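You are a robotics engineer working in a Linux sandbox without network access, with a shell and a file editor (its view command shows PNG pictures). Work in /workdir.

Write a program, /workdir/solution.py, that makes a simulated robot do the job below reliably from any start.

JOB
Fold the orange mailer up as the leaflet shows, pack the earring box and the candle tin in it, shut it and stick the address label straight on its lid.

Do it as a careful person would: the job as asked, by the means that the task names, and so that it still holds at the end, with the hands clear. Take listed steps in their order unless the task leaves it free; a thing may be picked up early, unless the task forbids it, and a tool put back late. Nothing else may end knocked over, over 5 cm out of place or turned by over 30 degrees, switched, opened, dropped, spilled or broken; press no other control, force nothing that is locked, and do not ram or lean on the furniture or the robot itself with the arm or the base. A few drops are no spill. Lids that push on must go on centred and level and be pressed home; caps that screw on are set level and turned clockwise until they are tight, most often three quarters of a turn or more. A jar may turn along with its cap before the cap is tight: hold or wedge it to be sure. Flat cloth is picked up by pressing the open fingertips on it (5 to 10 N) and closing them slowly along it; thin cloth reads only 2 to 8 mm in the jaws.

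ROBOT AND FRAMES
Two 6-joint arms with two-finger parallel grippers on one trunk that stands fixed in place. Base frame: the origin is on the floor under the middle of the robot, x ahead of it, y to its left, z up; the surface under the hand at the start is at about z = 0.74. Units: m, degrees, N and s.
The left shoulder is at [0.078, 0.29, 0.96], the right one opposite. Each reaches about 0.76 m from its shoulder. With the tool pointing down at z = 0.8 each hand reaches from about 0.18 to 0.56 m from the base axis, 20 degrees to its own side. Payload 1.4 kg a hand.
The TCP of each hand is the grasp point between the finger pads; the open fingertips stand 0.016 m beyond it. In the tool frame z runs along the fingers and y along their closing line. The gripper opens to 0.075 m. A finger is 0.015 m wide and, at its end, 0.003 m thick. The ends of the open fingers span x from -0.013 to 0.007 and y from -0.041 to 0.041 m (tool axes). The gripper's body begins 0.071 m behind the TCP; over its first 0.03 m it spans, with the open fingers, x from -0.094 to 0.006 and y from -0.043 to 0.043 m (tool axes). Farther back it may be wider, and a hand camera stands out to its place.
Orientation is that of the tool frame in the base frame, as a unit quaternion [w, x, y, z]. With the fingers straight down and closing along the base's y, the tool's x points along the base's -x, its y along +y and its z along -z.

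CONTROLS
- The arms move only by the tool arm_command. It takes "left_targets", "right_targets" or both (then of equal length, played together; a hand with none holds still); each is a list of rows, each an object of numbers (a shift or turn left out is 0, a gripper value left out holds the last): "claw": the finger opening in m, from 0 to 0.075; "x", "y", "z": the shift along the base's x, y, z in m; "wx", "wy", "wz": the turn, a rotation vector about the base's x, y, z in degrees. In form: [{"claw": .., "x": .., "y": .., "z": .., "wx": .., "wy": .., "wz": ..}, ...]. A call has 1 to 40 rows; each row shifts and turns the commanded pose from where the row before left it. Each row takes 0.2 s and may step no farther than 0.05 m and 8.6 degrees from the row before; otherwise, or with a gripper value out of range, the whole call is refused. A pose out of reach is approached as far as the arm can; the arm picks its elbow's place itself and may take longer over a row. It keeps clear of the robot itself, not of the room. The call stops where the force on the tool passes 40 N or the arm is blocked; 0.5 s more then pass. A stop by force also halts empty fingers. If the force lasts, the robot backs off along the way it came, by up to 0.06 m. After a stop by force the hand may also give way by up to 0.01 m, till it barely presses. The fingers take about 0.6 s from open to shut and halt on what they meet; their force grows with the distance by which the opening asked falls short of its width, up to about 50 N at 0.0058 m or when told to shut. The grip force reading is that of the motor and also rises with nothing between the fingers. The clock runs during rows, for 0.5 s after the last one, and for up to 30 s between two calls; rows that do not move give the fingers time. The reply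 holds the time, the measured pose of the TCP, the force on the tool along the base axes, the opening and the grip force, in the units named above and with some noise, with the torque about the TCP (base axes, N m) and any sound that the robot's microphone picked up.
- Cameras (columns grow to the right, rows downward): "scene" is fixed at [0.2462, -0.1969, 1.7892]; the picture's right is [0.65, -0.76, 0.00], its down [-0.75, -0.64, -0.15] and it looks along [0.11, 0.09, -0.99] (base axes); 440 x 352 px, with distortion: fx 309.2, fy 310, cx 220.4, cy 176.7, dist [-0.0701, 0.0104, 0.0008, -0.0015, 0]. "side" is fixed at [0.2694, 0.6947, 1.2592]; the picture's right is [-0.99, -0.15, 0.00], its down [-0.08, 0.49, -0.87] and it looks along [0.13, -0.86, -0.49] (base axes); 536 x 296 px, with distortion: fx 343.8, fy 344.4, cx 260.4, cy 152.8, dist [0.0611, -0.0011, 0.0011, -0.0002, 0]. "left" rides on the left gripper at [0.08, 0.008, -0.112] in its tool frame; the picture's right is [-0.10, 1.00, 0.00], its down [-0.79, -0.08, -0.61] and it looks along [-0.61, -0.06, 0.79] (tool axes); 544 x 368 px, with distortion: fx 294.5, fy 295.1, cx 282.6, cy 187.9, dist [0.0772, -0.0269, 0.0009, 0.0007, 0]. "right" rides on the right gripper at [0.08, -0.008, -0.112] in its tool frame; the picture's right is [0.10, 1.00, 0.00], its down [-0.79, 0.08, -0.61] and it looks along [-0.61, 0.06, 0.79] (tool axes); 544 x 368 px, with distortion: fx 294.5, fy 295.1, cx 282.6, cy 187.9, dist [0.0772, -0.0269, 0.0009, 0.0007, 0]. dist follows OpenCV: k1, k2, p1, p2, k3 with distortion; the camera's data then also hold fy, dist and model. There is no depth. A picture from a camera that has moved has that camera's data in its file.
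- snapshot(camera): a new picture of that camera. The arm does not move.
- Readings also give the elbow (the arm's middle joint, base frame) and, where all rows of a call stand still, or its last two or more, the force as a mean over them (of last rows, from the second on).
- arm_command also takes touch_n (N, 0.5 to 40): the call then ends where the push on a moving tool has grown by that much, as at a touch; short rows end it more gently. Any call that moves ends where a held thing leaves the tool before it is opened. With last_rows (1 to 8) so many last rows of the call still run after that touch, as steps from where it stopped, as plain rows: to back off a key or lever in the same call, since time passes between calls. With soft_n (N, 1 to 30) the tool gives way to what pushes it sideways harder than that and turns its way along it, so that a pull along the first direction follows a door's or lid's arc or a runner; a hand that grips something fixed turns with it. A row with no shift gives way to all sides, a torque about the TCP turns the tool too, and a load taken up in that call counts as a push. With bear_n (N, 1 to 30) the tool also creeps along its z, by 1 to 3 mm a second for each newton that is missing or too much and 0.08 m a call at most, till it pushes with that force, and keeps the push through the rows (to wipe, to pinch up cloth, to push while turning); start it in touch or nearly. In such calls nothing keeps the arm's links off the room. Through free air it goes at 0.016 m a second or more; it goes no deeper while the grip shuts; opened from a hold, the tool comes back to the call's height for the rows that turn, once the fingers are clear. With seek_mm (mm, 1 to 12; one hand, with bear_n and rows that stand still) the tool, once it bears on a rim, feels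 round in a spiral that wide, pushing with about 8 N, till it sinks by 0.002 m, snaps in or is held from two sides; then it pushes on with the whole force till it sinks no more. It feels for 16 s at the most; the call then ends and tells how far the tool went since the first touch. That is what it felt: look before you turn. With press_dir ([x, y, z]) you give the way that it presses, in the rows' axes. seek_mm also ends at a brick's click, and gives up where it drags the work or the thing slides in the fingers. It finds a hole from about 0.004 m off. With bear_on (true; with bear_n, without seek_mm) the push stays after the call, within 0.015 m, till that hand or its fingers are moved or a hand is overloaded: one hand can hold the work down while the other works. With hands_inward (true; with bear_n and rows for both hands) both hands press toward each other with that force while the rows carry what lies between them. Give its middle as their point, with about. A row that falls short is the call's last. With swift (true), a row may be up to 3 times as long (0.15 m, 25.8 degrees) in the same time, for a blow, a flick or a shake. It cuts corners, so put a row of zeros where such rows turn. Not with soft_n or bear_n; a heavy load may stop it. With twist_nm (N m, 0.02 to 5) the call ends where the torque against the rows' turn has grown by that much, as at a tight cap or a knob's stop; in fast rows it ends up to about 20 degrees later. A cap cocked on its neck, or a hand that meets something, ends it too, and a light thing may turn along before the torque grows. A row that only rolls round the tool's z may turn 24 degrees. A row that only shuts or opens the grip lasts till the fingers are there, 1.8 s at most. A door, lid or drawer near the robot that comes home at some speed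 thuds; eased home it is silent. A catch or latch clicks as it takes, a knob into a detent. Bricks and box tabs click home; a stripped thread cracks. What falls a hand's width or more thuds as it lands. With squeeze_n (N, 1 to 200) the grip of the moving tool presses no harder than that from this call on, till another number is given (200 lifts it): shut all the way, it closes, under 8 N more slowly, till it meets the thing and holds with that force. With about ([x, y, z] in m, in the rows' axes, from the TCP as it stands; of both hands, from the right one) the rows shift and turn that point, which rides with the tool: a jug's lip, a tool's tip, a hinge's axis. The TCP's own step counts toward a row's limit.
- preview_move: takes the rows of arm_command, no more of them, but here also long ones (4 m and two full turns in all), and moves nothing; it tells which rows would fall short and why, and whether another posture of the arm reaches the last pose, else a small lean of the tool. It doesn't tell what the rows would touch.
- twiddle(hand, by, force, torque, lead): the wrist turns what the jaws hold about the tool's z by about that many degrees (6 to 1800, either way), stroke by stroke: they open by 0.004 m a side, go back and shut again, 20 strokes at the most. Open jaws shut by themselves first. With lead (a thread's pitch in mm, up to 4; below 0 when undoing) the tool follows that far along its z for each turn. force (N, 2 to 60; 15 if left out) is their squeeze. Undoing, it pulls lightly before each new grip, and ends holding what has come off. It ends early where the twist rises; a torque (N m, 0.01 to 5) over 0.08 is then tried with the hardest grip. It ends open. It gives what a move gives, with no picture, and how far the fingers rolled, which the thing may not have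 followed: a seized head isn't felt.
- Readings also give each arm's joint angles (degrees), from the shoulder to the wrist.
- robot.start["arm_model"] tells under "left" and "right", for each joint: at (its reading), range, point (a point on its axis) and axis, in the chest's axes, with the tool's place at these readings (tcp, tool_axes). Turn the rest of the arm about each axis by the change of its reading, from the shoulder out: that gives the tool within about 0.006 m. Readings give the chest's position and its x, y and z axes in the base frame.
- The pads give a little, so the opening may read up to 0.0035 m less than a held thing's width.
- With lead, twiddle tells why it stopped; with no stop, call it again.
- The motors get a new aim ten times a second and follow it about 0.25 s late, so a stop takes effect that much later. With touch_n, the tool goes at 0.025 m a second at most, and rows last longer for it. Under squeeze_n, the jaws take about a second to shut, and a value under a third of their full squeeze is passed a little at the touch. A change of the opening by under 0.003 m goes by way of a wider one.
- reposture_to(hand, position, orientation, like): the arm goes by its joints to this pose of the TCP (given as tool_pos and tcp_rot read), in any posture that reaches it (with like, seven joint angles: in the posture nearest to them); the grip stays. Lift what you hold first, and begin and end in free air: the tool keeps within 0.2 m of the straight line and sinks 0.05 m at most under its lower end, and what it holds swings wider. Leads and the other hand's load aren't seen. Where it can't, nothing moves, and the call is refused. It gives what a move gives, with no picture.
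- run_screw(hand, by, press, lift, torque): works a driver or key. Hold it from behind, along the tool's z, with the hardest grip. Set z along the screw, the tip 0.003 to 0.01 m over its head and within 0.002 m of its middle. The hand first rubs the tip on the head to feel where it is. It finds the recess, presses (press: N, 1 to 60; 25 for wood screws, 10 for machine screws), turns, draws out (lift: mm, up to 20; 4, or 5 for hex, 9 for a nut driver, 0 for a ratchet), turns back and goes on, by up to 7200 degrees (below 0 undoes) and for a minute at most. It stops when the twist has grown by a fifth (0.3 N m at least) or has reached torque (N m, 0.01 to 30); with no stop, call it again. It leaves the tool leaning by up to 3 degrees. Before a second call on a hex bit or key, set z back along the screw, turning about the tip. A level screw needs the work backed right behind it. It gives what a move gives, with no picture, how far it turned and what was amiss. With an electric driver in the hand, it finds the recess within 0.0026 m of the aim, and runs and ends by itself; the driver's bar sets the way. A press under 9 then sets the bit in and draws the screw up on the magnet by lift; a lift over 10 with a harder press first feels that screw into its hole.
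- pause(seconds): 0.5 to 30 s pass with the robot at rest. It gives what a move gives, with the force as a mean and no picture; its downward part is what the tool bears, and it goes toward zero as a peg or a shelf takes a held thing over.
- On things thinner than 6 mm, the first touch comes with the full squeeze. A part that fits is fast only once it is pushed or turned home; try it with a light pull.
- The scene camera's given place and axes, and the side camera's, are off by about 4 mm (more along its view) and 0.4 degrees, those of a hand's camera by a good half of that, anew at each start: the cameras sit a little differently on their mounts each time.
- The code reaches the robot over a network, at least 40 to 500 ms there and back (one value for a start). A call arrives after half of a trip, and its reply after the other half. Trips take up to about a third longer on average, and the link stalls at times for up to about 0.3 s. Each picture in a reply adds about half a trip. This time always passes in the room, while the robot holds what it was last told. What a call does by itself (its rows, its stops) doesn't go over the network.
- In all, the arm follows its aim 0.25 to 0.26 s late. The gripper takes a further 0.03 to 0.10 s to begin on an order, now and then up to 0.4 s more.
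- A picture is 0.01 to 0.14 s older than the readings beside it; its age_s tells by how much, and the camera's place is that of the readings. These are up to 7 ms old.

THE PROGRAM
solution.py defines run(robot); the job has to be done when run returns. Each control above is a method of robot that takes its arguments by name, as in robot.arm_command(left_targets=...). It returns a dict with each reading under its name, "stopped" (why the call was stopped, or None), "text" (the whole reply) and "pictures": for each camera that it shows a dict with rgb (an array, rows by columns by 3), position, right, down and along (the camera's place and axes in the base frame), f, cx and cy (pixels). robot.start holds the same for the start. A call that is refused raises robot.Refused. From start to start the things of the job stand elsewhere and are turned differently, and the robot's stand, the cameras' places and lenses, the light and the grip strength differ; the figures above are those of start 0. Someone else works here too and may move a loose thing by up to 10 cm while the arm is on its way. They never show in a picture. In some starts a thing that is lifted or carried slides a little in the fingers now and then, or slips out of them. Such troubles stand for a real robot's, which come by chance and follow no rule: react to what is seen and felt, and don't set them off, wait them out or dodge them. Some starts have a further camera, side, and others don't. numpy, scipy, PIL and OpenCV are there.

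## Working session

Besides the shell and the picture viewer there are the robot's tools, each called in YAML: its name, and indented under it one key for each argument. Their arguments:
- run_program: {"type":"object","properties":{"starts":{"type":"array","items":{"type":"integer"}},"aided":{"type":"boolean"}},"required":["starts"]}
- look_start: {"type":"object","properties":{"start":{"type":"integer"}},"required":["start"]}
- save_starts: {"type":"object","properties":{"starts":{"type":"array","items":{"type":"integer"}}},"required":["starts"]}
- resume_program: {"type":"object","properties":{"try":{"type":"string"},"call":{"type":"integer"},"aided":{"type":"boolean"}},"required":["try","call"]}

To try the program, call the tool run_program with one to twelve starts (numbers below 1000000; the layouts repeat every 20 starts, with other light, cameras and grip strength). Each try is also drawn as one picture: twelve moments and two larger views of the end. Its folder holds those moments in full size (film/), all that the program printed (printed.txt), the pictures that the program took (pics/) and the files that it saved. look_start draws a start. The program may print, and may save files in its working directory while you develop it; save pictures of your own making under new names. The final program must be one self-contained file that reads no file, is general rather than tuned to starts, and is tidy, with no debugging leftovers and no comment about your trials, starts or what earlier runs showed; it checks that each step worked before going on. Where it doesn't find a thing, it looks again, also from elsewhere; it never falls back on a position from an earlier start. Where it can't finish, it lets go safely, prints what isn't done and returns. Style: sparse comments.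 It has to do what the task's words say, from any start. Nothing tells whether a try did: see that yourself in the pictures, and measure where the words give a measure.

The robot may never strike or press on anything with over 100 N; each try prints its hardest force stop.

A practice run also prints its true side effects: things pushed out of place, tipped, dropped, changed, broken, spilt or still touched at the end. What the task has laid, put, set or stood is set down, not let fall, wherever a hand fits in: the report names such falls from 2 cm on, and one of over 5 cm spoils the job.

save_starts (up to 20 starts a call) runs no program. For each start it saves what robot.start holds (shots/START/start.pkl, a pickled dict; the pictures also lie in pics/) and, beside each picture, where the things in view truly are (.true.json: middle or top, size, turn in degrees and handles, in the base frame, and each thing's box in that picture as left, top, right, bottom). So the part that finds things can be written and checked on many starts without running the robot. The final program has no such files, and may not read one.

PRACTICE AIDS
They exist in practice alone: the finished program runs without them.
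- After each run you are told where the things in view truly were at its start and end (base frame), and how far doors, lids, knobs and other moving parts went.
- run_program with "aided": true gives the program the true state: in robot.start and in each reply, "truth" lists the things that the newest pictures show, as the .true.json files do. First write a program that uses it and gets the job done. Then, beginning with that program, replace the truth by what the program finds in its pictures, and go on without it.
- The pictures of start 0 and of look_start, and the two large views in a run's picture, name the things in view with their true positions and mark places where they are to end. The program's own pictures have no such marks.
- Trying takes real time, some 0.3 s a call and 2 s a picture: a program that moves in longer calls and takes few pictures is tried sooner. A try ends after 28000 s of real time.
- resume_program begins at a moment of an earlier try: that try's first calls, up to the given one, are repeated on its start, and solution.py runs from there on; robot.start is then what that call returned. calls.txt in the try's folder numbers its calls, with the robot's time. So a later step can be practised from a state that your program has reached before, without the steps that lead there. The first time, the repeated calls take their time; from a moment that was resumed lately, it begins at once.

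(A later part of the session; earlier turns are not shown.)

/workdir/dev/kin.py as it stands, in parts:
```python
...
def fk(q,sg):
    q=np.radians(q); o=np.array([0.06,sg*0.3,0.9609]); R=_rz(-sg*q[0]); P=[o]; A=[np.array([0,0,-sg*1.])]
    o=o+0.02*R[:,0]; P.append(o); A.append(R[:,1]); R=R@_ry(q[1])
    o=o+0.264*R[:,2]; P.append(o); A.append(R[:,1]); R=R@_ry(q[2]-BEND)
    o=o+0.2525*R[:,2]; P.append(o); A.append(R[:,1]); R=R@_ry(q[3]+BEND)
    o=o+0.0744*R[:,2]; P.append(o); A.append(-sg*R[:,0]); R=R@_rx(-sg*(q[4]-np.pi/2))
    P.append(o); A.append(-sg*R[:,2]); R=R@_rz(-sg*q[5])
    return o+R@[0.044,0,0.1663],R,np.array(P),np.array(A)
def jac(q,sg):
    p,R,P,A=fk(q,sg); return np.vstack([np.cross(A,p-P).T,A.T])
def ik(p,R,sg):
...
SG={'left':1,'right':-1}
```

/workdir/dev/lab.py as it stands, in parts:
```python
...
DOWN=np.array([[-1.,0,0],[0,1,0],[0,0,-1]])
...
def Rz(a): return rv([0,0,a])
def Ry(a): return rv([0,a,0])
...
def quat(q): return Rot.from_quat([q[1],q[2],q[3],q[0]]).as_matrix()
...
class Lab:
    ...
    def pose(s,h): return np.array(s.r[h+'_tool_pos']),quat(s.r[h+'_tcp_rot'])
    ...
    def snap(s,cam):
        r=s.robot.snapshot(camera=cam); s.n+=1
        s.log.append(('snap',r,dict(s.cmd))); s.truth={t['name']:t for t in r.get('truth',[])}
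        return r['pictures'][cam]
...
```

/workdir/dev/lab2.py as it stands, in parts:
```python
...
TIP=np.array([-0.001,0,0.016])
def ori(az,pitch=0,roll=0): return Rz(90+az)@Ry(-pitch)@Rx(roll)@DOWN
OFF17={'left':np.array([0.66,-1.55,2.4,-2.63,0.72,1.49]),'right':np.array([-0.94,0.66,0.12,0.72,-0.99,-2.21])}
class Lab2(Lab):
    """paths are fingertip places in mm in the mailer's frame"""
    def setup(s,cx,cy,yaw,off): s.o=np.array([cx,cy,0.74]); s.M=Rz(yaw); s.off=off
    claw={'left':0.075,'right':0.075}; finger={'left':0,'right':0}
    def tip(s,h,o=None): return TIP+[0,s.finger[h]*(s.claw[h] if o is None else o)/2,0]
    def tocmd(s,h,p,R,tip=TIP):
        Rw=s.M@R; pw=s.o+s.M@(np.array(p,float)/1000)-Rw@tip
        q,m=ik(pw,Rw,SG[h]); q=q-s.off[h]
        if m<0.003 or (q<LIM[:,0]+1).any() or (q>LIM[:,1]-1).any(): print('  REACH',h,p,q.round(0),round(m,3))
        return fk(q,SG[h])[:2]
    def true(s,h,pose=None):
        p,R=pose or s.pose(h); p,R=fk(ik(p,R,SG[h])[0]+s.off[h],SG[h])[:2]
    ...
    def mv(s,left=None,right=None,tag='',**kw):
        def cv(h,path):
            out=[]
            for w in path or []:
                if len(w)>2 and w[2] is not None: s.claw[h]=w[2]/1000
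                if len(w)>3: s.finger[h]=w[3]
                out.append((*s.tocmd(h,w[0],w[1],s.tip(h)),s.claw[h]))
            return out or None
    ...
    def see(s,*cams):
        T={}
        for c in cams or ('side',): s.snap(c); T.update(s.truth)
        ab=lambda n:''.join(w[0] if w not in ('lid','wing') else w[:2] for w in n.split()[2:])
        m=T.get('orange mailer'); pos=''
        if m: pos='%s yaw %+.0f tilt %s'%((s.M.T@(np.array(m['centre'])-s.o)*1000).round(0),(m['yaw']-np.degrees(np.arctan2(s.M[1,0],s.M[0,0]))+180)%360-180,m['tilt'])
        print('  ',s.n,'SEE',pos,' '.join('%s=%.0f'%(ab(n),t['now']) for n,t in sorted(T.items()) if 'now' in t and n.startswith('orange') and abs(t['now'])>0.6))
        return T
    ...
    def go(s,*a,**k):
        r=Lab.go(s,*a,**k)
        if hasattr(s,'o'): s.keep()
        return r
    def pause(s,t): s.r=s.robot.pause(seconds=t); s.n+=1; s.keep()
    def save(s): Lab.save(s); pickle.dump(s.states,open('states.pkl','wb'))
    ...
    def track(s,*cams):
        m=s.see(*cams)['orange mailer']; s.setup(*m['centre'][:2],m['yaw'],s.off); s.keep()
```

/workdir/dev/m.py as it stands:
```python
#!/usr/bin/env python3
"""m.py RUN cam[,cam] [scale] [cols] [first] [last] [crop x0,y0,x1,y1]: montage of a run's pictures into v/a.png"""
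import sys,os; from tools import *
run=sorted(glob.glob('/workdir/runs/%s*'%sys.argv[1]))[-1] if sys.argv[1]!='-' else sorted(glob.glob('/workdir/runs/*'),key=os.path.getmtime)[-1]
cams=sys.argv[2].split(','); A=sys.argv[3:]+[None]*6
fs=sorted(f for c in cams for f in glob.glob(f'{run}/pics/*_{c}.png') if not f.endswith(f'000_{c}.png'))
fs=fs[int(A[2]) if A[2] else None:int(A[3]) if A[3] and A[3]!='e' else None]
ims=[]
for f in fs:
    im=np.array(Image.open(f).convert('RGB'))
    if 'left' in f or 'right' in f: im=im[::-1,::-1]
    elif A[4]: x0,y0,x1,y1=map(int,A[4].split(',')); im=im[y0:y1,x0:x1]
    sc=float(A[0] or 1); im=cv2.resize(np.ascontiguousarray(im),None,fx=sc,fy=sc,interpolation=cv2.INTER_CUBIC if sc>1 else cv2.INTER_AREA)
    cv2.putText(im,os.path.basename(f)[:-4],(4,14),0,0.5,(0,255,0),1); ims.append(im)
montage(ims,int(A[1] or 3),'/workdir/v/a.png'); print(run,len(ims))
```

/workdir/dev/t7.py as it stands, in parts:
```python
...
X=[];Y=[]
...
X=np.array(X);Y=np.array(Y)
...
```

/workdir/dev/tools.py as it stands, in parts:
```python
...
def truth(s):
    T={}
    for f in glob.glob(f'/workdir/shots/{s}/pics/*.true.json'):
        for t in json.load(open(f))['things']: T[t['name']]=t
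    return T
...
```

View /workdir/runs/010_start17/film.png

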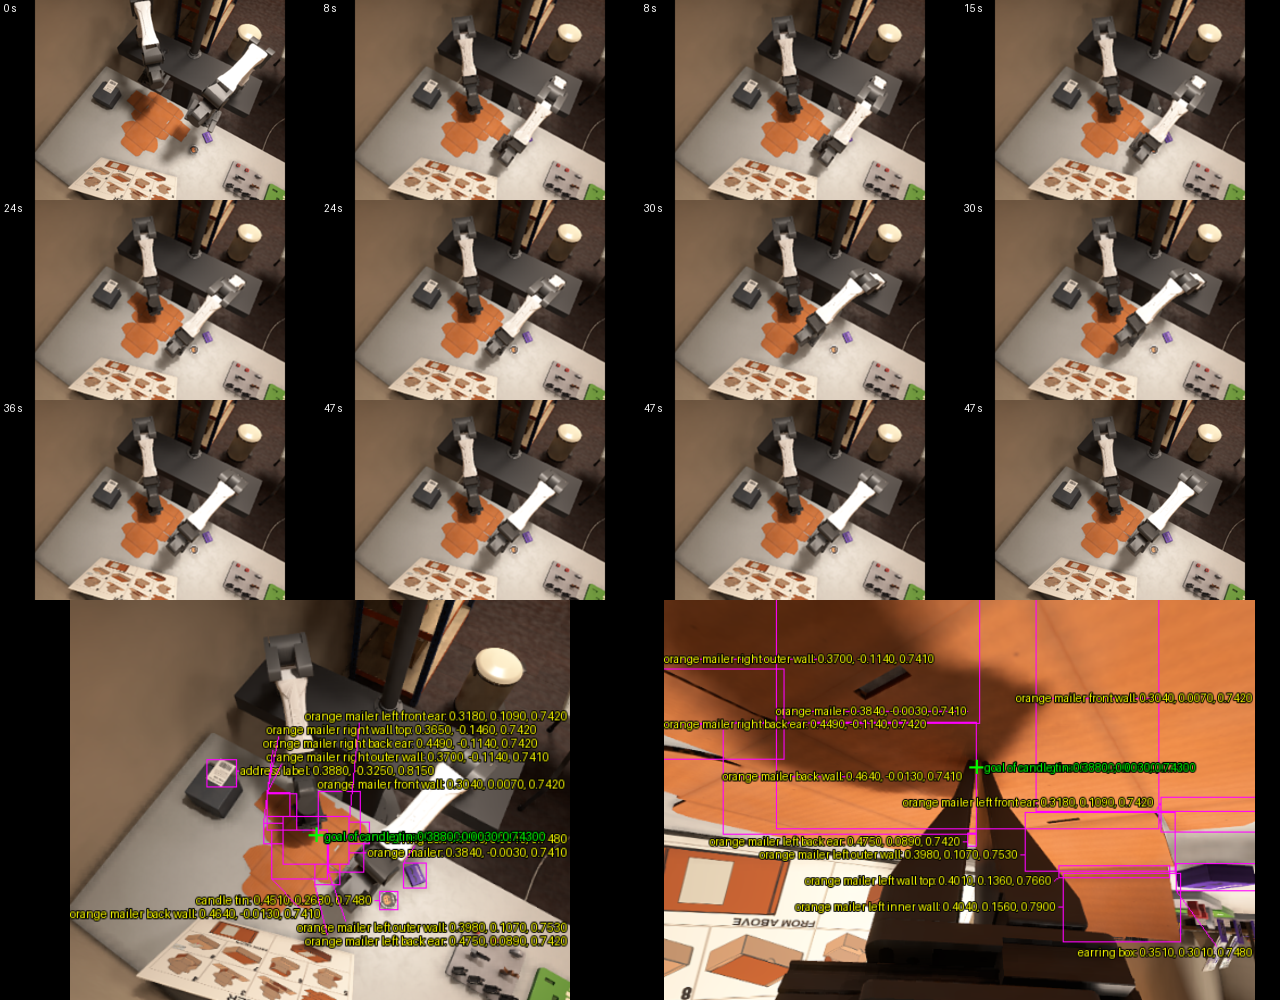

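```bash
cd /workdir/dev; cat t7.py; python - <<'E'
from tools import *
T=truth(0)
for s in range(20): T.update(truth(s))
for n,t in T.items():
    if 'now' in t: print(n,t['shut_open'],'handles' in t)
import pickle
L=pickle.load(open('../runs/010_start17/log.pkl','rb'))
print(L[3][1]['text'][:1500])
E
```

```text
from kin import *
import glob
X=[];Y=[]
for run in ('005','007','008','009','010','004'):
  for k,r,c in pickle.load(open(glob.glob(f'../runs/{run}*/log.pkl')[0],'rb')):
    if k=='go':
        for h in SG:
            if h+'_mean force' not in r: continue
            sg=SG[h]; p,R=np.array(r[h+'_tool_pos']),quat(r[h+'_tcp_rot']); q=ik(p,R,sg)[0]; qc=ik(*c[h],sg)[0]
            tau=jac(q,sg).T@np.r_[r[h+'_mean force'],r[h+'_wrist_torque']]
            X.append(np.radians(q-qc));Y.append(tau)
X=np.array(X);Y=np.array(Y)
for j in range(6): print(j,np.polyfit(X[:,j],Y[:,j],1).round(3),np.corrcoef(X[:,j],Y[:,j])[0,1].round(3),np.degrees([X[:,j].min(),X[:,j].max()]).round(2),np.percentile(np.abs(Y[:,j]),[25,50,75,100]).round(2))
orange mailer right lid wing [90.0, 0.0] True
orange mailer right back ear [90.0, 0.0] True
orange mailer right wall top [90.0, 0.0] False
orange mailer right inner wall [90.0, 0.0] True
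orange mailer right outer wall [90.0, 0.0] False
orange mailer lid [90.0, 0.0] False
orange mailer right front ear [90.0, 0.0] True
orange mailer back wall [90.0, 0.0] False
orange mailer tuck flap [90.0, 0.0] True
orange mailer front wall [90.0, 0.0] False
orange mailer left lid wing [90.0, 0.0] True
orange mailer left inner wall [90.0, 0.0] True
orange mailer left wall top [90.0, 0.0] False
orange mailer left outer wall [90.0, 0.0] False
orange mailer left back ear [90.0, 0.0] True
orange mailer left front ear [90.0, 0.0] True
t: 10.6
left_tool_pos: [0.4286, 0.1961, 0.7683]
left_tcp_rot: [-0.03, 0.064, 0.982, -0.174]
left_wrist_force: [-3.0, -0.2, -0.1]
left_wrist_torque: [0.05, 0.0, 0.02]
left_opening: 0.0403
left_gripper_force: 0.0
left_joint angles: [7.1, 49.2, 0.0, 87.2, 46.0, 69.7, -0.7]
left_elbow: [0.2776, 0.2751, 1.1315]
right_tool_pos: [0.3759, -0.0178, 0.7636]
right_tcp_rot: [0.271, -0.333, 0.897, 0.103]
right_wrist_force: [-2.7, -4.3, 9.5]
right_wrist_torque: [-0.01, 0.05, 0.0]
right_opening: 0.0028
right_gripper_force: 0.0
right_joint angles: [41.8, 33.2, 0.0, 120.6, -7.5, 90.4, 0.9]
right_elbow: [0.1835, -0.1877, 1.1791]
left joints allow a turn about the tool's z of: [120.0, -120.0]
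chest position: [-0.0001, -0.0002, 0.9601]
chest axes: [[1.0, 0.0, 0.0002], [0.0, 1.0, 0.0001], [-0.0002, -0.0001, 1.0]]
```

```bash
cd /workdir/dev; cat >> t7.py <<'E'
print([round(1/np.polyfit(Y[:,j],X[:,j],1)[0],1) for j in range(6)])
E
python t7.py
python - <<'E'
import re
s=open('/workdir/dev/lab2.py').read()
s=s.replace("def tocmd(s,h,p,R,tip=TIP):","def tocmd(s,h,p,R,tip=TIP,F=None):")
s=s.replace("        return fk(q,SG[h])[:2]\n    def true","        if F is not None:\n            Fw=s.M@np.array(F,float); q=q+np.degrees(jac(q,SG[h]).T@np.r_[Fw,np.cross(Rw@tip,Fw)]/KJ)\n        return fk(q,SG[h])[:2]\n    def true")
s=s.replace("s.tocmd(h,w[0],w[1],s.tip(h))","s.tocmd(h,w[0],w[1],s.tip(h),w[4] if len(w)>4 else None)")
s=s.replace("if len(w)>3: s.finger","if len(w)>3 and w[3] is not None: s.finger")
s=s.replace("class Lab2","KJ=np.array([80,80,80,10,10,10.])\ndef arc(r,a): return r*np.cos(np.radians(a)),r*np.sin(np.radians(a))\nclass Lab2")
open('/workdir/dev/lab2.py','w').write(s)
E
cat > /workdir/solution.py <<'E'
import sys; sys.path.insert(0,'/workdir/dev')
from lab2 import *
N=None
def run(robot):
    L=Lab2(robot); L.setup(0.376,-0.01,-97,OFF17)
    try:
        A=ori(60,35); B=ori(-71,35,-8)
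        L.go(left=[([0.33,0.2,0.9],DOWN,0.04)],right=[([0.3,-0.2,0.9],DOWN,0.002)])
        n=np.array([-0.32,0.95,0]); e=np.array([-98,192.7,0])
        L.mv(right=[((10,-20,40),A,2),((10,-20,12),A)],left=[(e+12*n+[0,0,60],B,30,1),(e+12*n+[0,0,12],B)],hold=2)
        L.mv(right=[((10,-20,3),A),((10,-20,3),A,N,N,(0,0,-12))],left=[(e+12*n,B),(e+12*n,B,N,N,(0,0,-3))],hold=2,step=0.004,turn=1.5)
        L.track('side'); L.snap('left')
        L.mv(left=[(e,B,N,N,(0,0,-3)),(e,B,N,N,-4*n+[0,0,-2])],hold=2,step=0.004,turn=1.5,tag='push')
        L.see('left')
        for a in (15,40,65,90):
            y,z=arc(141-a/6,a)
            L.mv(left=[((-96,51.5+y,z),B,N,N,-(4 if a<20 else 2)*n)],hold=2,step=0.01)
            L.see('side')
        L.snap('left')
        L.mv(left=[((-170,70,140),B)],hold=2,step=0.01)
        L.see('side')
    finally: L.save()
E
python - <<'E'
import sys; sys.path.insert(0,'/workdir/dev')
from lab2 import *
o=np.array([0.376,-0.01,0.74]);M=Rz(-97)
for p,R,sg in (((-102,204,0),ori(-71,35,-8),1),((-96,50,126),ori(-71,35,-8),1),((10,-20,3),ori(60,35),-1)):
    Rw=M@R; q,m=ik(o+M@np.array(p)/1000-Rw@(TIP+[0,0.015*(sg>0),0]),Rw,sg); print(q.round(),m,(R@[0,1,0]).round(2),(R@[0,0,1]).round(2))
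E
```

```text
0 [52.467 -0.026] 0.902 [-1.84  1.17] [0.09 0.19 0.41 2.06]
1 [62.287 -0.191] 0.938 [-4.35  1.34] [0.28 0.45 3.15 5.5 ]
2 [48.382  0.019] 0.755 [-1.14  1.24] [0.22 0.45 0.75 1.41]
3 [8.476 0.051] 0.404 [-1.02  3.73] [0.1  0.28 0.46 1.05]
4 [13.548 -0.016] 0.894 [-2.18  3.52] [0.04 0.09 0.19 0.9 ]
5 [ 6.952 -0.023] 0.78 [-1.48  1.05] [0.02 0.04 0.07 0.28]
[np.float64(64.5), np.float64(70.8), np.float64(84.8), np.float64(51.9), np.float64(17.0), np.float64(11.4)]
[ 17.  87.  14.  68.  56. -60.] -0.0016402684166204606 [-0.25  0.96 -0.11] [ 0.58  0.05 -0.81]
[ 22.  28.  94.  44.  57. -54.] 0.12181644032024819 [-0.25  0.96 -0.11] [ 0.58  0.05 -0.81]
[ 42.  31. 128. -14.  84.  -9.] 0.23793943426829672 [-0.5  -0.87  0.  ] [-0.5   0.29 -0.82]
```

```bash
cd /workdir; sed -i 's/B=ori(-71,35,-8)/B=ori(-71,40,-8)/; s/e=np.array(\[-98,192.7,0\])/e=np.array([-103,191,0])/; s/e+12\*n/e+10*n/g' solution.py; sed -i 's/KJ=np.array(\[80,80,80,10,10,10.\])/KJ=np.array([70,70,70,30,15,10.])/' dev/lab2.py
```

```text
(no output)
```

run_program:
  starts: [17]
  aided: true

```text
start 17: the program ran to its end; ended at 27 s after 18 calls; force stops 0; side effects: order box is still touched; picture: runs/011_start17/film.png
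truly, at the start (base frame, m): orange mailer middle [0.376, -0.01, 0.741], turned -97.0 degrees; earring box middle [0.351, 0.301, 0.748], turned -130.0 degrees; orange mailer inside top [0.38, -0.011, 0.743], turned -97.0 degrees; candle tin middle [0.451, 0.268, 0.748], turned -139.0 degrees; address label middle [0.388, -0.325, 0.815], turned -88.0 degrees; orange mailer right front ear middle [0.285, -0.102, 0.741], turned to -0.0 degrees (shut 90.0, open 0.0); orange mailer front wall middle [0.296, 0.0, 0.741], turned to 0.0 degrees (shut 90.0, open 0.0); orange mailer right outer wall middle [0.362, -0.122, 0.741], turned to -0.0 degrees (shut 90.0, open 0.0); orange mailer right wall top middle [0.358, -0.154, 0.741], turned to -0.0 degrees (shut 90.0, open 0.0); orange mailer right inner wall middle [0.354, -0.185, 0.741], turned to -0.0 degrees (shut 90.0, open 0.0); orange mailer left inner wall middle [0.398, 0.165, 0.741], turned to -0.0 degrees (shut 90.0, open 0.0); orange mailer left wall top middle [0.394, 0.134, 0.741], turned to -0.0 degrees (shut 90.0, open 0.0); orange mailer left front ear middle [0.31, 0.101, 0.741], turned to -0.0 degrees (shut 90.0, open 0.0); orange mailer left outer wall middle [0.39, 0.102, 0.741], turned to -0.0 degrees (shut 90.0, open 0.0); orange mailer right back ear middle [0.442, -0.121, 0.741], turned to 0.0 degrees (shut 90.0, open 0.0); orange mailer back wall middle [0.456, -0.02, 0.741], turned to -0.0 degrees (shut 90.0, open 0.0)
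truly, at the end (base frame, m): orange mailer middle [0.376, -0.01, 0.741], turned -97.0 degrees; earring box middle [0.351, 0.301, 0.748], turned -130.0 degrees; orange mailer inside top [0.38, -0.01, 0.743], turned -97.0 degrees; candle tin middle [0.451, 0.268, 0.748], turned -139.0 degrees; address label middle [0.388, -0.325, 0.815], turned -88.0 degrees; orange mailer front wall middle [0.297, 0.0, 0.741], turned to 0.0 degrees (shut 90.0, open 0.0); orange mailer right outer wall middle [0.362, -0.121, 0.741], turned to 0.0 degrees (shut 90.0, open 0.0); orange mailer right front ear middle [0.285, -0.101, 0.742], turned to 0.0 degrees (shut 90.0, open 0.0); orange mailer back wall middle [0.456, -0.02, 0.741], turned to 0.0 degrees (shut 90.0, open 0.0); orange mailer right wall top middle [0.358, -0.153, 0.742], turned to -0.0 degrees (shut 90.0, open 0.0); orange mailer right back ear middle [0.442, -0.121, 0.741], turned to 0.0 degrees (shut 90.0, open 0.0); orange mailer left outer wall middle [0.39, 0.102, 0.741], turned to 0.0 degrees (shut 90.0, open 0.0); orange mailer left front ear middle [0.31, 0.102, 0.742], turned to 0.0 degrees (shut 90.0, open 0.0); orange mailer right inner wall middle [0.354, -0.185, 0.742], turned to -0.0 degrees (shut 90.0, open 0.0); orange mailer left back ear middle [0.467, 0.082, 0.742], turned to 0.0 degrees (shut 90.0, open 0.0); orange mailer left inner wall middle [0.398, 0.165, 0.742], turned to -0.0 degrees (shut 90.0, open 0.0)
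truly, parts that move: orange mailer right front ear turns from 90 (shut) to 0 (open) degrees: -0 at the start, -0 to -0 on the way, 0 at the end; orange mailer front wall turns from 90 (shut) to 0 (open) degrees: 0 at the start, 0 to 0 on the way, 0 at the end; orange mailer right outer wall turns from 90 (shut) to 0 (open) degrees: -0 at the start, -0 to -0 on the way, 0 at the end; orange mailer right wall top turns from 90 (shut) to 0 (open) degrees: -0 at the start, -0 to -0 on the way, -0 at the end; orange mailer right inner wall turns from 90 (shut) to 0 (open) degrees: -0 at the start, -0 to -0 on the way, -0 at the end; orange mailer left inner wall turns from 90 (shut) to 0 (open) degrees: -0 at the start, -0 to -0 on the way, -0 at the end; orange mailer left wall top turns from 90 (shut) to 0 (open) degrees: -0 at the start, -0 to -0 on the way, -0 at the end; orange mailer left front ear turns from 90 (shut) to 0 (open) degrees: -0 at the start, -0 to -0 on the way, 0 at the end
2  l cmd [-106  200   12] at [-105.9  204.2   21.8] F [0.2 0.2 0.9] op 29.8
2  r cmd [ 10 -20  12] at [ 10.  -15.3  17. ] F [0.2 0.4 1.4] op 2.0
3  l cmd [-106  200    0] at [-105.2  202.1    6.3] F [-0.1  0.2  4.6] op 29.8
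3  r cmd [ 10 -20   3] at [ 12.4 -19.2   3.2] F [ 3.9 -3.1 19.7] op 2.0
   4 SEE [0. 0. 1.] yaw +0 tilt 0 
6 push l cmd [-103  191    0] at [-102.8  198.4    6.4] F [-2.2  4.8  5.1] op 29.7
   7 SEE [0. 0. 1.] yaw +0 tilt 0 
8  l cmd [-96 185  36] at [-86.  165.6  14.5] F [ 0.3  3.7 -1. ] op 30.1
   9 SEE [0. 0. 1.] yaw +0 tilt 0 
10  l cmd [-96 154  86] at [-90.8 144.1  75. ] F [-0.1  3.5 -0.4] op 30.1
   11 SEE [0. 0. 1.] yaw +0 tilt 0 
12  l cmd [-96 107 118] at [-91.5  96.2 108.5] F [ 0.   3.7 -0.2] op 30.1
   13 SEE [0. 0. 1.] yaw +0 tilt 0 
14  l cmd [-96  52 126] at [-93.   41.5 119.3] F [-0.4  3.4 -0.2] op 30.1
   15 SEE [0. 0. 1.] yaw +0 tilt 0 
17  l cmd [-170   70  140] at [-169.4   68.6  142.3] F [ 0.7 -2.4 -0.4] op 30.1
   18 SEE [0. 0. 1.] yaw +0 tilt 0
```

```bash
cd /workdir/dev; python m.py - left,side 0.9 3 0 6
```

```text
/workdir/runs/011_start17 6
```

View /workdir/v/a.png

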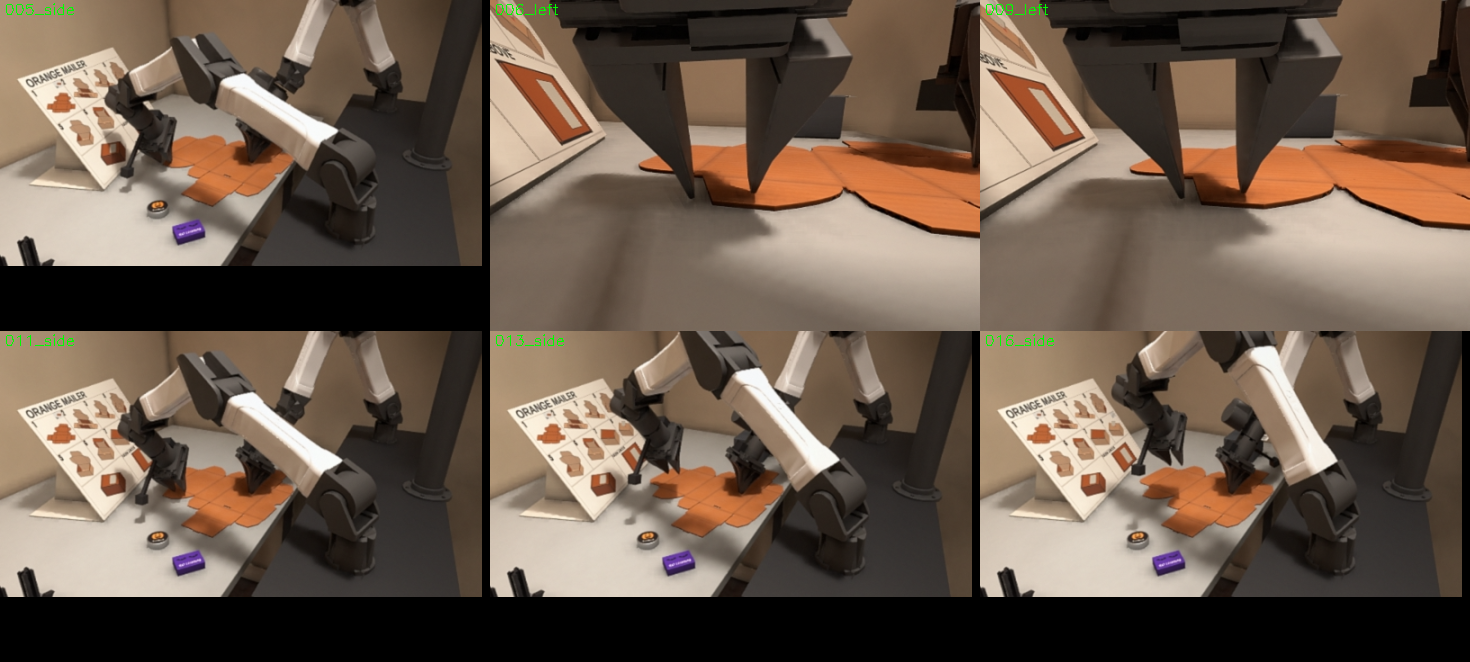

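```bash
cd /workdir/dev; cat > t8.py <<'E'
from kin import *
import glob,sys
D=[]
for run in sys.argv[1:]:
  prev={}
  for k,r,c in pickle.load(open(glob.glob(f'../runs/{run}*/log.pkl')[0],'rb')):
    if k=='go':
        for h in SG:
            sg=SG[h]; p,R=np.array(r[h+'_tool_pos']),quat(r[h+'_tcp_rot']); q=ik(p,R,sg)[0]; qc=ik(*c[h],sg)[0]
            if h in prev and p[2]>0.785 and np.abs(qc-prev[h]).max()>0.5 and np.abs(q-qc).max()<4:
                D.append((sg,q,q-qc,qc-prev[h]))
            prev[h]=qc
for sg in (1,-1):
  for j in range(6):
    s=''
    for d in (1,-1):
        e=[x[2][j] for x in D if x[0]==sg and d*x[3][j]>2.5]
        s+='  dir%+d n=%2d mean %.2f sd %.2f'%(d,len(e),np.mean(e),np.std(e)) if e else ''
    print(sg,j,s)
E
python t8.py 002 003 004 005 007 008 010 011 2>&1 | tail -14; python t8.py 003 004 005 007 008 010 011
```

```text
Traceback (most recent call last):
  File "/workdir/dev/t8.py", line 6, in <module>
    for k,r,c in pickle.load(open(glob.glob(f'../runs/{run}*/log.pkl')[0],'rb')):
                                  ~~~~~~~~~~~~~~~~~~~~~~~~~~~~~~~~~~~~^^^
IndexError: list index out of range
1 0   dir+1 n=10 mean -0.35 sd 0.19  dir-1 n= 7 mean 0.05 sd 0.92
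1 1   dir+1 n= 3 mean -0.63 sd 0.08  dir-1 n=12 mean 0.40 sd 1.28
1 2   dir+1 n= 8 mean 0.74 sd 1.77  dir-1 n= 7 mean 0.12 sd 0.38
1 3   dir+1 n=12 mean -0.20 sd 0.47  dir-1 n= 6 mean 0.15 sd 0.63
1 4   dir+1 n= 1 mean -0.30 sd 0.00  dir-1 n= 3 mean -0.05 sd 0.74
1 5   dir+1 n=11 mean -0.83 sd 0.95  dir-1 n= 7 mean 0.43 sd 0.17
-1 0   dir+1 n= 5 mean -0.59 sd 0.60  dir-1 n= 6 mean -0.61 sd 1.37
-1 1   dir+1 n= 4 mean -0.68 sd 0.27  dir-1 n= 7 mean -0.64 sd 1.29
-1 2   dir+1 n=12 mean 0.62 sd 1.64  dir-1 n= 8 mean 0.73 sd 0.27
-1 3   dir+1 n= 7 mean -0.35 sd 0.26  dir-1 n=10 mean -0.31 sd 1.13
-1 4   dir+1 n= 2 mean -0.72 sd 0.66  dir-1 n= 2 mean -0.42 sd 0.54
-1 5   dir+1 n= 8 mean -1.01 sd 0.79  dir-1 n= 5 mean -0.32 sd 1.56
```

```bash
cd /workdir; cat > solution.py <<'E'
import sys; sys.path.insert(0,'/workdir/dev')
from lab2 import *
def run(robot):
    L=Lab2(robot); rng=np.random.default_rng(0); D=[]
    try:
      for base in ((0.33,0.2,0.85,0),(0.5,0.25,0.85,15),(0.42,0.14,0.83,25)):
        q0={h:ik(np.array([base[0],sg*base[1],base[2]]),Ry(-base[3])@DOWN,sg)[0] for h,sg in SG.items()}
        q={h:q0[h].copy() for h in SG}
        for i in range(14):
            qp={h:q[h].copy() for h in SG}
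            for h in SG: q[h]=q0[h]+rng.uniform(-1,1,6)*np.array([3,3,3,5,5,6])*(i>0) if i%4!=3 else q[h]+rng.uniform(-1,1,6)*0.8
            P={h:[(*fk(qp[h]+(q[h]-qp[h])*t,SG[h])[:2],0.04) for t in ((1,) if i==0 else (0.25,0.5,0.75,1))] for h in SG}
            L.go(P['left'],P['right'],step=0.03 if i%2==0 else 0.006,hold=0)
            a={h:ik(*L.pose(h),SG[h])[0] for h in SG}; F={h:L.r[h+'_wrist_force']+L.r[h+'_wrist_torque'] for h in SG}
            L.r=robot.pause(seconds=0.8)
            D.append((qp,dict(q),a,{h:ik(*L.pose(h),SG[h])[0] for h in SG},F,i))
    finally: pickle.dump(D,open('D.pkl','wb'))
E
```

```text
(no output)
```

run_program:
  starts: [17,3]

```text
start 17: the program ran to its end; ended at 132 s after 84 calls; force stops 0; side effects: none; picture: runs/012_start17/film.png
truly, at the start (base frame, m): orange mailer middle [0.376, -0.01, 0.741], turned -97.0 degrees; earring box middle [0.351, 0.301, 0.748], turned -130.0 degrees; orange mailer inside top [0.38, -0.011, 0.743], turned -97.0 degrees; candle tin middle [0.451, 0.268, 0.748], turned -139.0 degrees; address label middle [0.388, -0.325, 0.815], turned -88.0 degrees; orange mailer right front ear middle [0.285, -0.102, 0.741], turned to -0.0 degrees (shut 90.0, open 0.0); orange mailer front wall middle [0.296, 0.0, 0.741], turned to 0.0 degrees (shut 90.0, open 0.0); orange mailer right outer wall middle [0.362, -0.122, 0.741], turned to -0.0 degrees (shut 90.0, open 0.0); orange mailer right wall top middle [0.358, -0.154, 0.741], turned to -0.0 degrees (shut 90.0, open 0.0); orange mailer right inner wall middle [0.354, -0.185, 0.741], turned to -0.0 degrees (shut 90.0, open 0.0); orange mailer left inner wall middle [0.398, 0.165, 0.741], turned to -0.0 degrees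 (shut 90.0, open 0.0); orange mailer left wall top middle [0.394, 0.134, 0.741], turned to -0.0 degrees (shut 90.0, open 0.0); orange mailer left front ear middle [0.31, 0.101, 0.741], turned to -0.0 degrees (shut 90.0, open 0.0); orange mailer left outer wall middle [0.39, 0.102, 0.741], turned to -0.0 degrees (shut 90.0, open 0.0); orange mailer right back ear middle [0.442, -0.121, 0.741], turned to 0.0 degrees (shut 90.0, open 0.0); orange mailer back wall middle [0.456, -0.02, 0.741], turned to -0.0 degrees (shut 90.0, open 0.0)
truly, at the end (base frame, m): orange mailer middle [0.376, -0.01, 0.741], turned -97.0 degrees; earring box middle [0.351, 0.301, 0.748], turned -130.0 degrees; orange mailer inside top [0.38, -0.011, 0.743], turned -97.0 degrees; candle tin middle [0.451, 0.268, 0.748], turned -139.0 degrees; address label middle [0.388, -0.325, 0.815], turned -88.0 degrees; orange mailer left wall top middle [0.394, 0.134, 0.741], turned to -0.0 degrees (shut 90.0, open 0.0); orange mailer right back ear middle [0.442, -0.121, 0.741], turned to 0.0 degrees (shut 90.0, open 0.0); orange mailer left inner wall middle [0.398, 0.165, 0.741], turned to -0.0 degrees (shut 90.0, open 0.0); orange mailer left outer wall middle [0.39, 0.102, 0.741], turned to -0.0 degrees (shut 90.0, open 0.0); orange mailer right wall top middle [0.358, -0.154, 0.741], turned to -0.0 degrees (shut 90.0, open 0.0); orange mailer right outer wall middle [0.362, -0.122, 0.741], turned to -0.0 degrees (shut 90.0, open 0.0); orange mailer right inner wall middle [0.354, -0.185, 0.741], turned to -0.0 degrees (shut 90.0, open 0.0); orange mailer left back ear middle [0.467, 0.082, 0.741], turned to 0.0 degrees (shut 90.0, open 0.0); orange mailer right lid wing middle [0.523, -0.122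, 0.741], turned to 0.0 degrees (shut 90.0, open 0.0); orange mailer left front ear middle [0.31, 0.101, 0.741], turned to -0.0 degrees (shut 90.0, open 0.0); orange mailer back wall middle [0.456, -0.02, 0.741], turned to -0.0 degrees (shut 90.0, open 0.0)
truly, parts that move: orange mailer right front ear turns from 90 (shut) to 0 (open) degrees: -0 at the start, -0 to -0 on the way, -0 at the end; orange mailer front wall turns from 90 (shut) to 0 (open) degrees: 0 at the start, 0 to 0 on the way, 0 at the end; orange mailer right outer wall turns from 90 (shut) to 0 (open) degrees: -0 at the start, -0 to -0 on the way, -0 at the end; orange mailer right wall top turns from 90 (shut) to 0 (open) degrees: -0 at the start, -0 to -0 on the way, -0 at the end; orange mailer right inner wall turns from 90 (shut) to 0 (open) degrees: -0 at the start, -0 to -0 on the way, -0 at the end; orange mailer left inner wall turns from 90 (shut) to 0 (open) degrees: -0 at the start, -0 to -0 on the way, -0 at the end; orange mailer left wall top turns from 90 (shut) to 0 (open) degrees: -0 at the start, -0 to -0 on the way, -0 at the end; orange mailer left front ear turns from 90 (shut) to 0 (open) degrees: -0 at the start, -0 to -0 on the way, -0 at the end

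start 3: the program ran to its end; ended at 132 s after 84 calls; force stops 0; side effects: none; picture: runs/012_start3/film.png
truly, at the start (base frame, m): orange mailer middle [0.395, -0.127, 0.741], turned 54.0 degrees; earring box middle [0.526, 0.298, 0.748], turned 3.0 degrees; orange mailer inside top [0.392, -0.125, 0.743], turned 54.0 degrees; candle tin middle [0.352, 0.142, 0.748], turned -50.0 degrees; address label middle [0.501, -0.37, 0.815], turned -57.0 degrees; orange mailer left outer wall middle [0.328, -0.218, 0.741], turned to -0.0 degrees (shut 90.0, open 0.0); orange mailer left wall top middle [0.309, -0.244, 0.741], turned to -0.0 degrees (shut 90.0, open 0.0); orange mailer left back ear middle [0.271, -0.163, 0.741], turned to 0.0 degrees (shut 90.0, open 0.0); orange mailer left front ear middle [0.398, -0.257, 0.741], turned to -0.0 degrees (shut 90.0, open 0.0); orange mailer left inner wall middle [0.291, -0.269, 0.741], turned to 0.0 degrees (shut 90.0, open 0.0); orange mailer back wall middle [0.33, -0.08, 0.741], turned to -0.0 degrees (shut 90.0, open 0.0); orange mailer front wall middle [0.46, -0.175, 0.741], turned to 0.0 degrees (shut 90.0, open 0.0); orange mailer right lid wing middle [0.321, 0.042, 0.741], turned to 0.0 degrees (shut 90.0, open 0.0); orange mailer tuck flap middle [0.206, 0.012, 0.741], turned to -0.0 degrees (shut 90.0, open 0.0); orange mailer left lid wing middle [0.211, -0.108, 0.741], turned to -0.0 degrees (shut 90.0, open 0.0); orange mailer lid middle [0.267, -0.033, 0.741], turned to -0.0 degrees (shut 90.0, open 0.0)
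truly, at the end (base frame, m): orange mailer middle [0.395, -0.127, 0.741], turned 54.0 degrees; earring box middle [0.526, 0.298, 0.748], turned 3.0 degrees; orange mailer inside top [0.392, -0.125, 0.743], turned 54.0 degrees; candle tin middle [0.352, 0.142, 0.748], turned -50.0 degrees; address label middle [0.501, -0.37, 0.815], turned -57.0 degrees; orange mailer front wall middle [0.46, -0.175, 0.741], turned to 0.0 degrees (shut 90.0, open 0.0); orange mailer left front ear middle [0.398, -0.257, 0.741], turned to -0.0 degrees (shut 90.0, open 0.0); orange mailer left outer wall middle [0.328, -0.218, 0.741], turned to -0.0 degrees (shut 90.0, open 0.0); orange mailer right front ear middle [0.519, -0.092, 0.741], turned to -0.0 degrees (shut 90.0, open 0.0); orange mailer back wall middle [0.33, -0.08, 0.741], turned to -0.0 degrees (shut 90.0, open 0.0); orange mailer right outer wall middle [0.462, -0.037, 0.741], turned to -0.0 degrees (shut 90.0, open 0.0); orange mailer right lid wing middle [0.321, 0.042, 0.741], turned to 0.0 degrees (shut 90.0, open 0.0); orange mailer right back ear middle [0.392, 0.002, 0.741], turned to 0.0 degrees (shut 90.0, open 0.0); orange mailer left wall top middle [0.309, -0.244, 0.741], turned to -0.0 degrees (shut 90.0, open 0.0); orange mailer right inner wall middle [0.5, 0.015, 0.741], turned to -0.0 degrees (shut 90.0, open 0.0); orange mailer left back ear middle [0.271, -0.163, 0.741], turned to 0.0 degrees (shut 90.0, open 0.0)
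truly, parts that move: orange mailer left outer wall turns from 90 (shut) to 0 (open) degrees: -0 at the start, -0 to -0 on the way, -0 at the end; orange mailer left wall top turns from 90 (shut) to 0 (open) degrees: -0 at the start, -0 to -0 on the way, -0 at the end; orange mailer left back ear turns from 90 (shut) to 0 (open) degrees: 0 at the start, 0 to 0 on the way, 0 at the end; orange mailer left front ear turns from 90 (shut) to 0 (open) degrees: -0 at the start, -0 to -0 on the way, -0 at the end; orange mailer left inner wall turns from 90 (shut) to 0 (open) degrees: 0 at the start, 0 to 0 on the way, 0 at the end; orange mailer back wall turns from 90 (shut) to 0 (open) degrees: -0 at the start, -0 to -0 on the way, -0 at the end; orange mailer front wall turns from 90 (shut) to 0 (open) degrees: 0 at the start, 0 to 0 on the way, 0 at the end; orange mailer right lid wing turns from 90 (shut) to 0 (open) degrees: 0 at the start, 0 to 0 on the way, 0 at the end
```

```bash
cd /workdir/dev; cat > t8.py <<'E'
from kin import *
import glob,sys
from PIL import Image,ImageDraw
im=Image.new('RGB',(1440,960),'white'); d=ImageDraw.Draw(im)
for ri,run in enumerate(sorted(glob.glob('../runs/01[23]*'))):
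  D=pickle.load(open(run+'/D.pkl','rb'))
  for hi,h in enumerate(SG):
    for j in range(6):
        x0,y0=j*240+120,(ri*2+hi)*240+120
        d.line([x0-115,y0,x0+115,y0],fill='gray'); d.line([x0,y0-115,x0,y0+115],fill='gray')
        for v in(-1,-.5,.5,1): d.line([x0-4,y0-v*80,x0+4,y0-v*80],fill='gray')
        d.text((x0-110,y0-110),f'{run[-7:]} {h} J{j+1}',fill='black')
        for k,(qp,q,a,b,F,i) in enumerate(D):
            if i==0: continue
            x=np.clip((q[h]-D[k-1][3][h])[j],-7,7)*16; col=['red','green','blue'][k//14]
            e=(b[h]-q[h])[j]*80; e0=(a[h]-q[h])[j]*80
            d.ellipse([x0+x-2,y0-e-2,x0+x+2,y0-e+2],fill=col); d.line([x0+x,y0-e,x0+x,y0-e0],fill=col)
im.save('../v/a.png')
E
python t8.py
```

```text
(no output)
```

View /workdir/v/a.png

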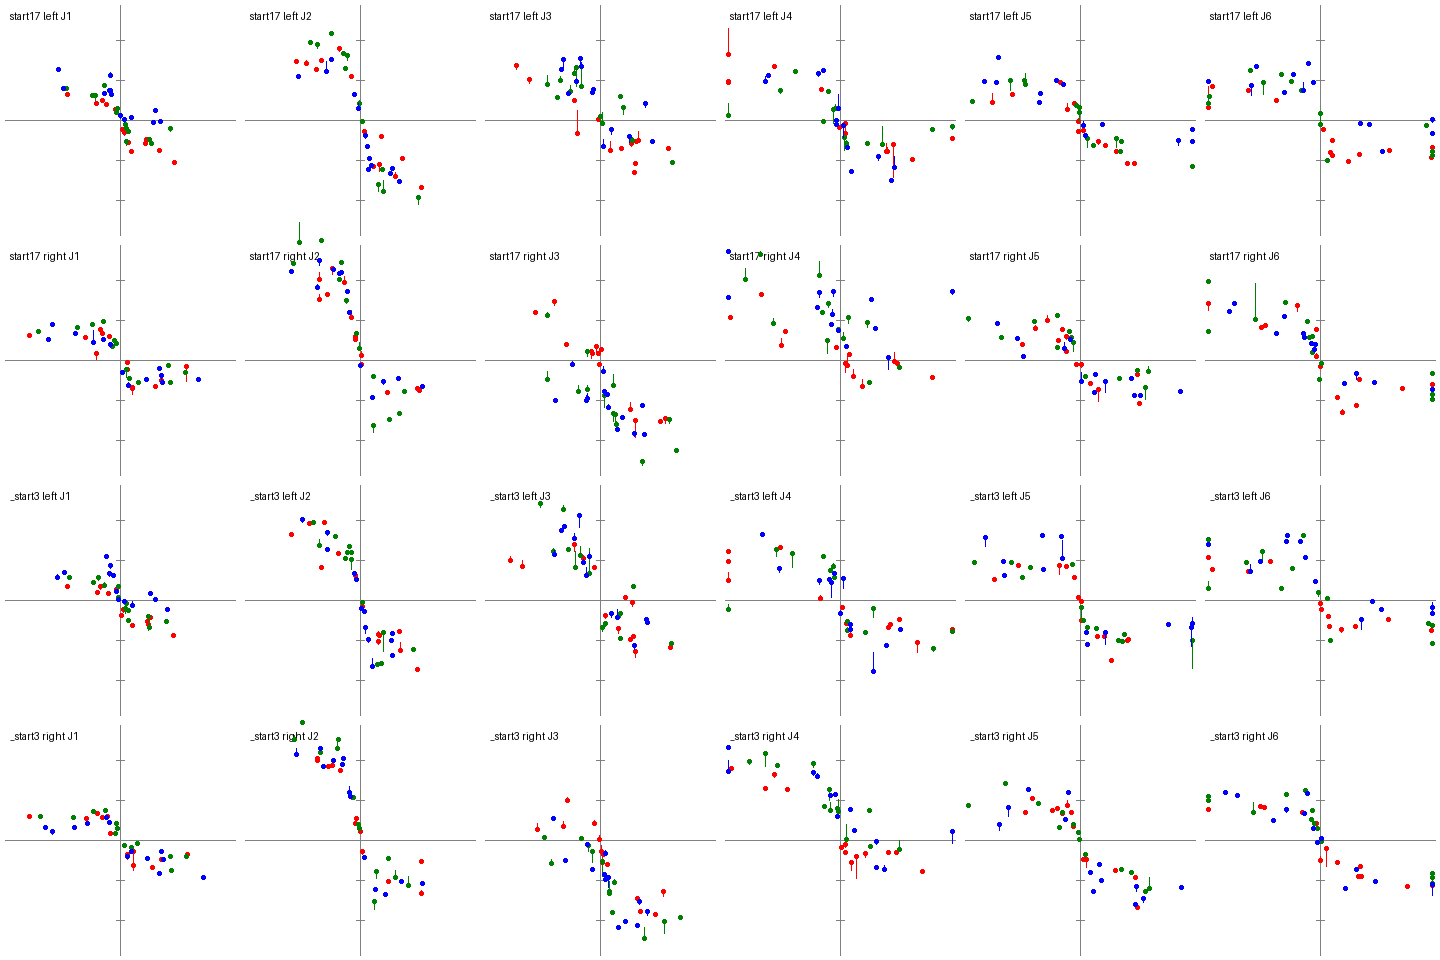

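```bash
cd /workdir/dev; cat > t9.py <<'E'
from kin import *
import glob
X=[];Y=[]
for run in sorted(glob.glob('../runs/012*')):
  D=pickle.load(open(run+'/D.pkl','rb'))
  for h in SG:
    E=np.array([a[h]-q[h] for qp,q,a,b,F,i in D if i]); T=np.array([jac(a[h],SG[h]).T@np.array(F[h]) for qp,q,a,b,F,i in D if i])
    dq=np.array([(D[k][1][h]-D[k-1][3][h]) for k in range(len(D)) if D[k][5]]); Eb=np.array([b[h]-q[h] for qp,q,a,b,F,i in D if i])
    print(run[-7:],h,'K',[round(np.polyfit(np.radians(E[:,j]),T[:,j],1)[0]) for j in range(6)],'r',[round(np.corrcoef(E[:,j],T[:,j])[0,1],2).item() for j in range(6)])
    up=np.array([Eb[dq[:,j]>1,j].mean() for j in range(6)]); dn=np.array([Eb[dq[:,j]<-1,j].mean() for j in range(6)])
    print('   band',((dn-up)/2).round(2),'bias',((dn+up)/2).round(2))
for k,r,c in pickle.load(open('../runs/011_start17/log.pkl','rb'))[2:8]:
    if k=='go':
      for h in SG:
        sg=SG[h]; q=ik(np.array(r[h+'_tool_pos']),quat(r[h+'_tcp_rot']),sg)[0]; qc=ik(*c[h],sg)[0]
        tau=jac(q,sg).T@np.r_[r.get(h+'_mean force',r[h+'_wrist_force']),r[h+'_wrist_torque']]
        print(h,(q-qc).round(2),tau.round(2),(tau/np.radians(q-qc)).round())
E
python t9.py
```

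```text
start17 left K [22, 10, 38, 3, 5, 3] r [0.49, 0.35, 0.43, 0.05, 0.28, 0.36]
   band [0.28 0.73 0.36 0.42 0.37 0.35] bias [0.07 0.06 0.12 0.05 0.05 0.06]
start17 right K [30, 6, 41, -3, 0, 3] r [0.66, 0.19, 0.5, -0.04, 0.02, 0.48]
   band [0.27 0.77 0.47 0.31 0.33 0.47] bias [ 0.06  0.34 -0.36  0.45  0.02  0.1 ]
_start3 left K [19, 18, 52, -14, 3, 3] r [0.33, 0.48, 0.77, -0.24, 0.17, 0.47]
   band [0.22 0.68 0.52 0.43 0.47 0.39] bias [ 0.01  0.1   0.19 -0.    0.02  0.13]
_start3 right K [10, 5, 61, 1, 2, 5] r [0.23, 0.17, 0.7, 0.01, 0.21, 0.72]
   band [0.25 0.78 0.5  0.51 0.48 0.46] bias [-0.01  0.29 -0.43  0.38 -0.08 -0.02]
left [ 0.15 -0.72 -0.8   0.58  0.6   0.26] [ 0.05 -0.48 -0.27 -0.04 -0.04  0.01] [20. 38. 19. -4. -4.  3.]
right [-0.39 -0.56 -0.74  1.13  0.34  0.36] [-0.22 -0.53 -0.39 -0.14  0.06  0.04] [32. 53. 30. -7. 10.  7.]
left [ 0.1  -1.48 -1.86  0.74 -0.81  0.23] [-0.1  -2.46 -1.29 -0.14 -0.29  0.03] [-57.  95.  40. -11.  20.   9.]
right [-0.26 -4.16 -1.73 -3.64 -0.33  0.06] [-0.04 -6.45 -2.71 -0.94 -0.15  0.04] [ 8. 89. 90. 15. 27. 35.]
left [-1.24 -2.52 -0.34 -4.05  0.58 -0.41] [-1.89 -3.61 -2.69 -1.16  0.17 -0.24] [ 87.  82. 450.  16.  16.  33.]
right [-0.26 -4.18 -1.73 -3.62 -0.33  0.06] [-0.16 -6.27 -2.65 -0.92 -0.05  0.01] [35. 86. 88. 15.  8. 14.]
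```

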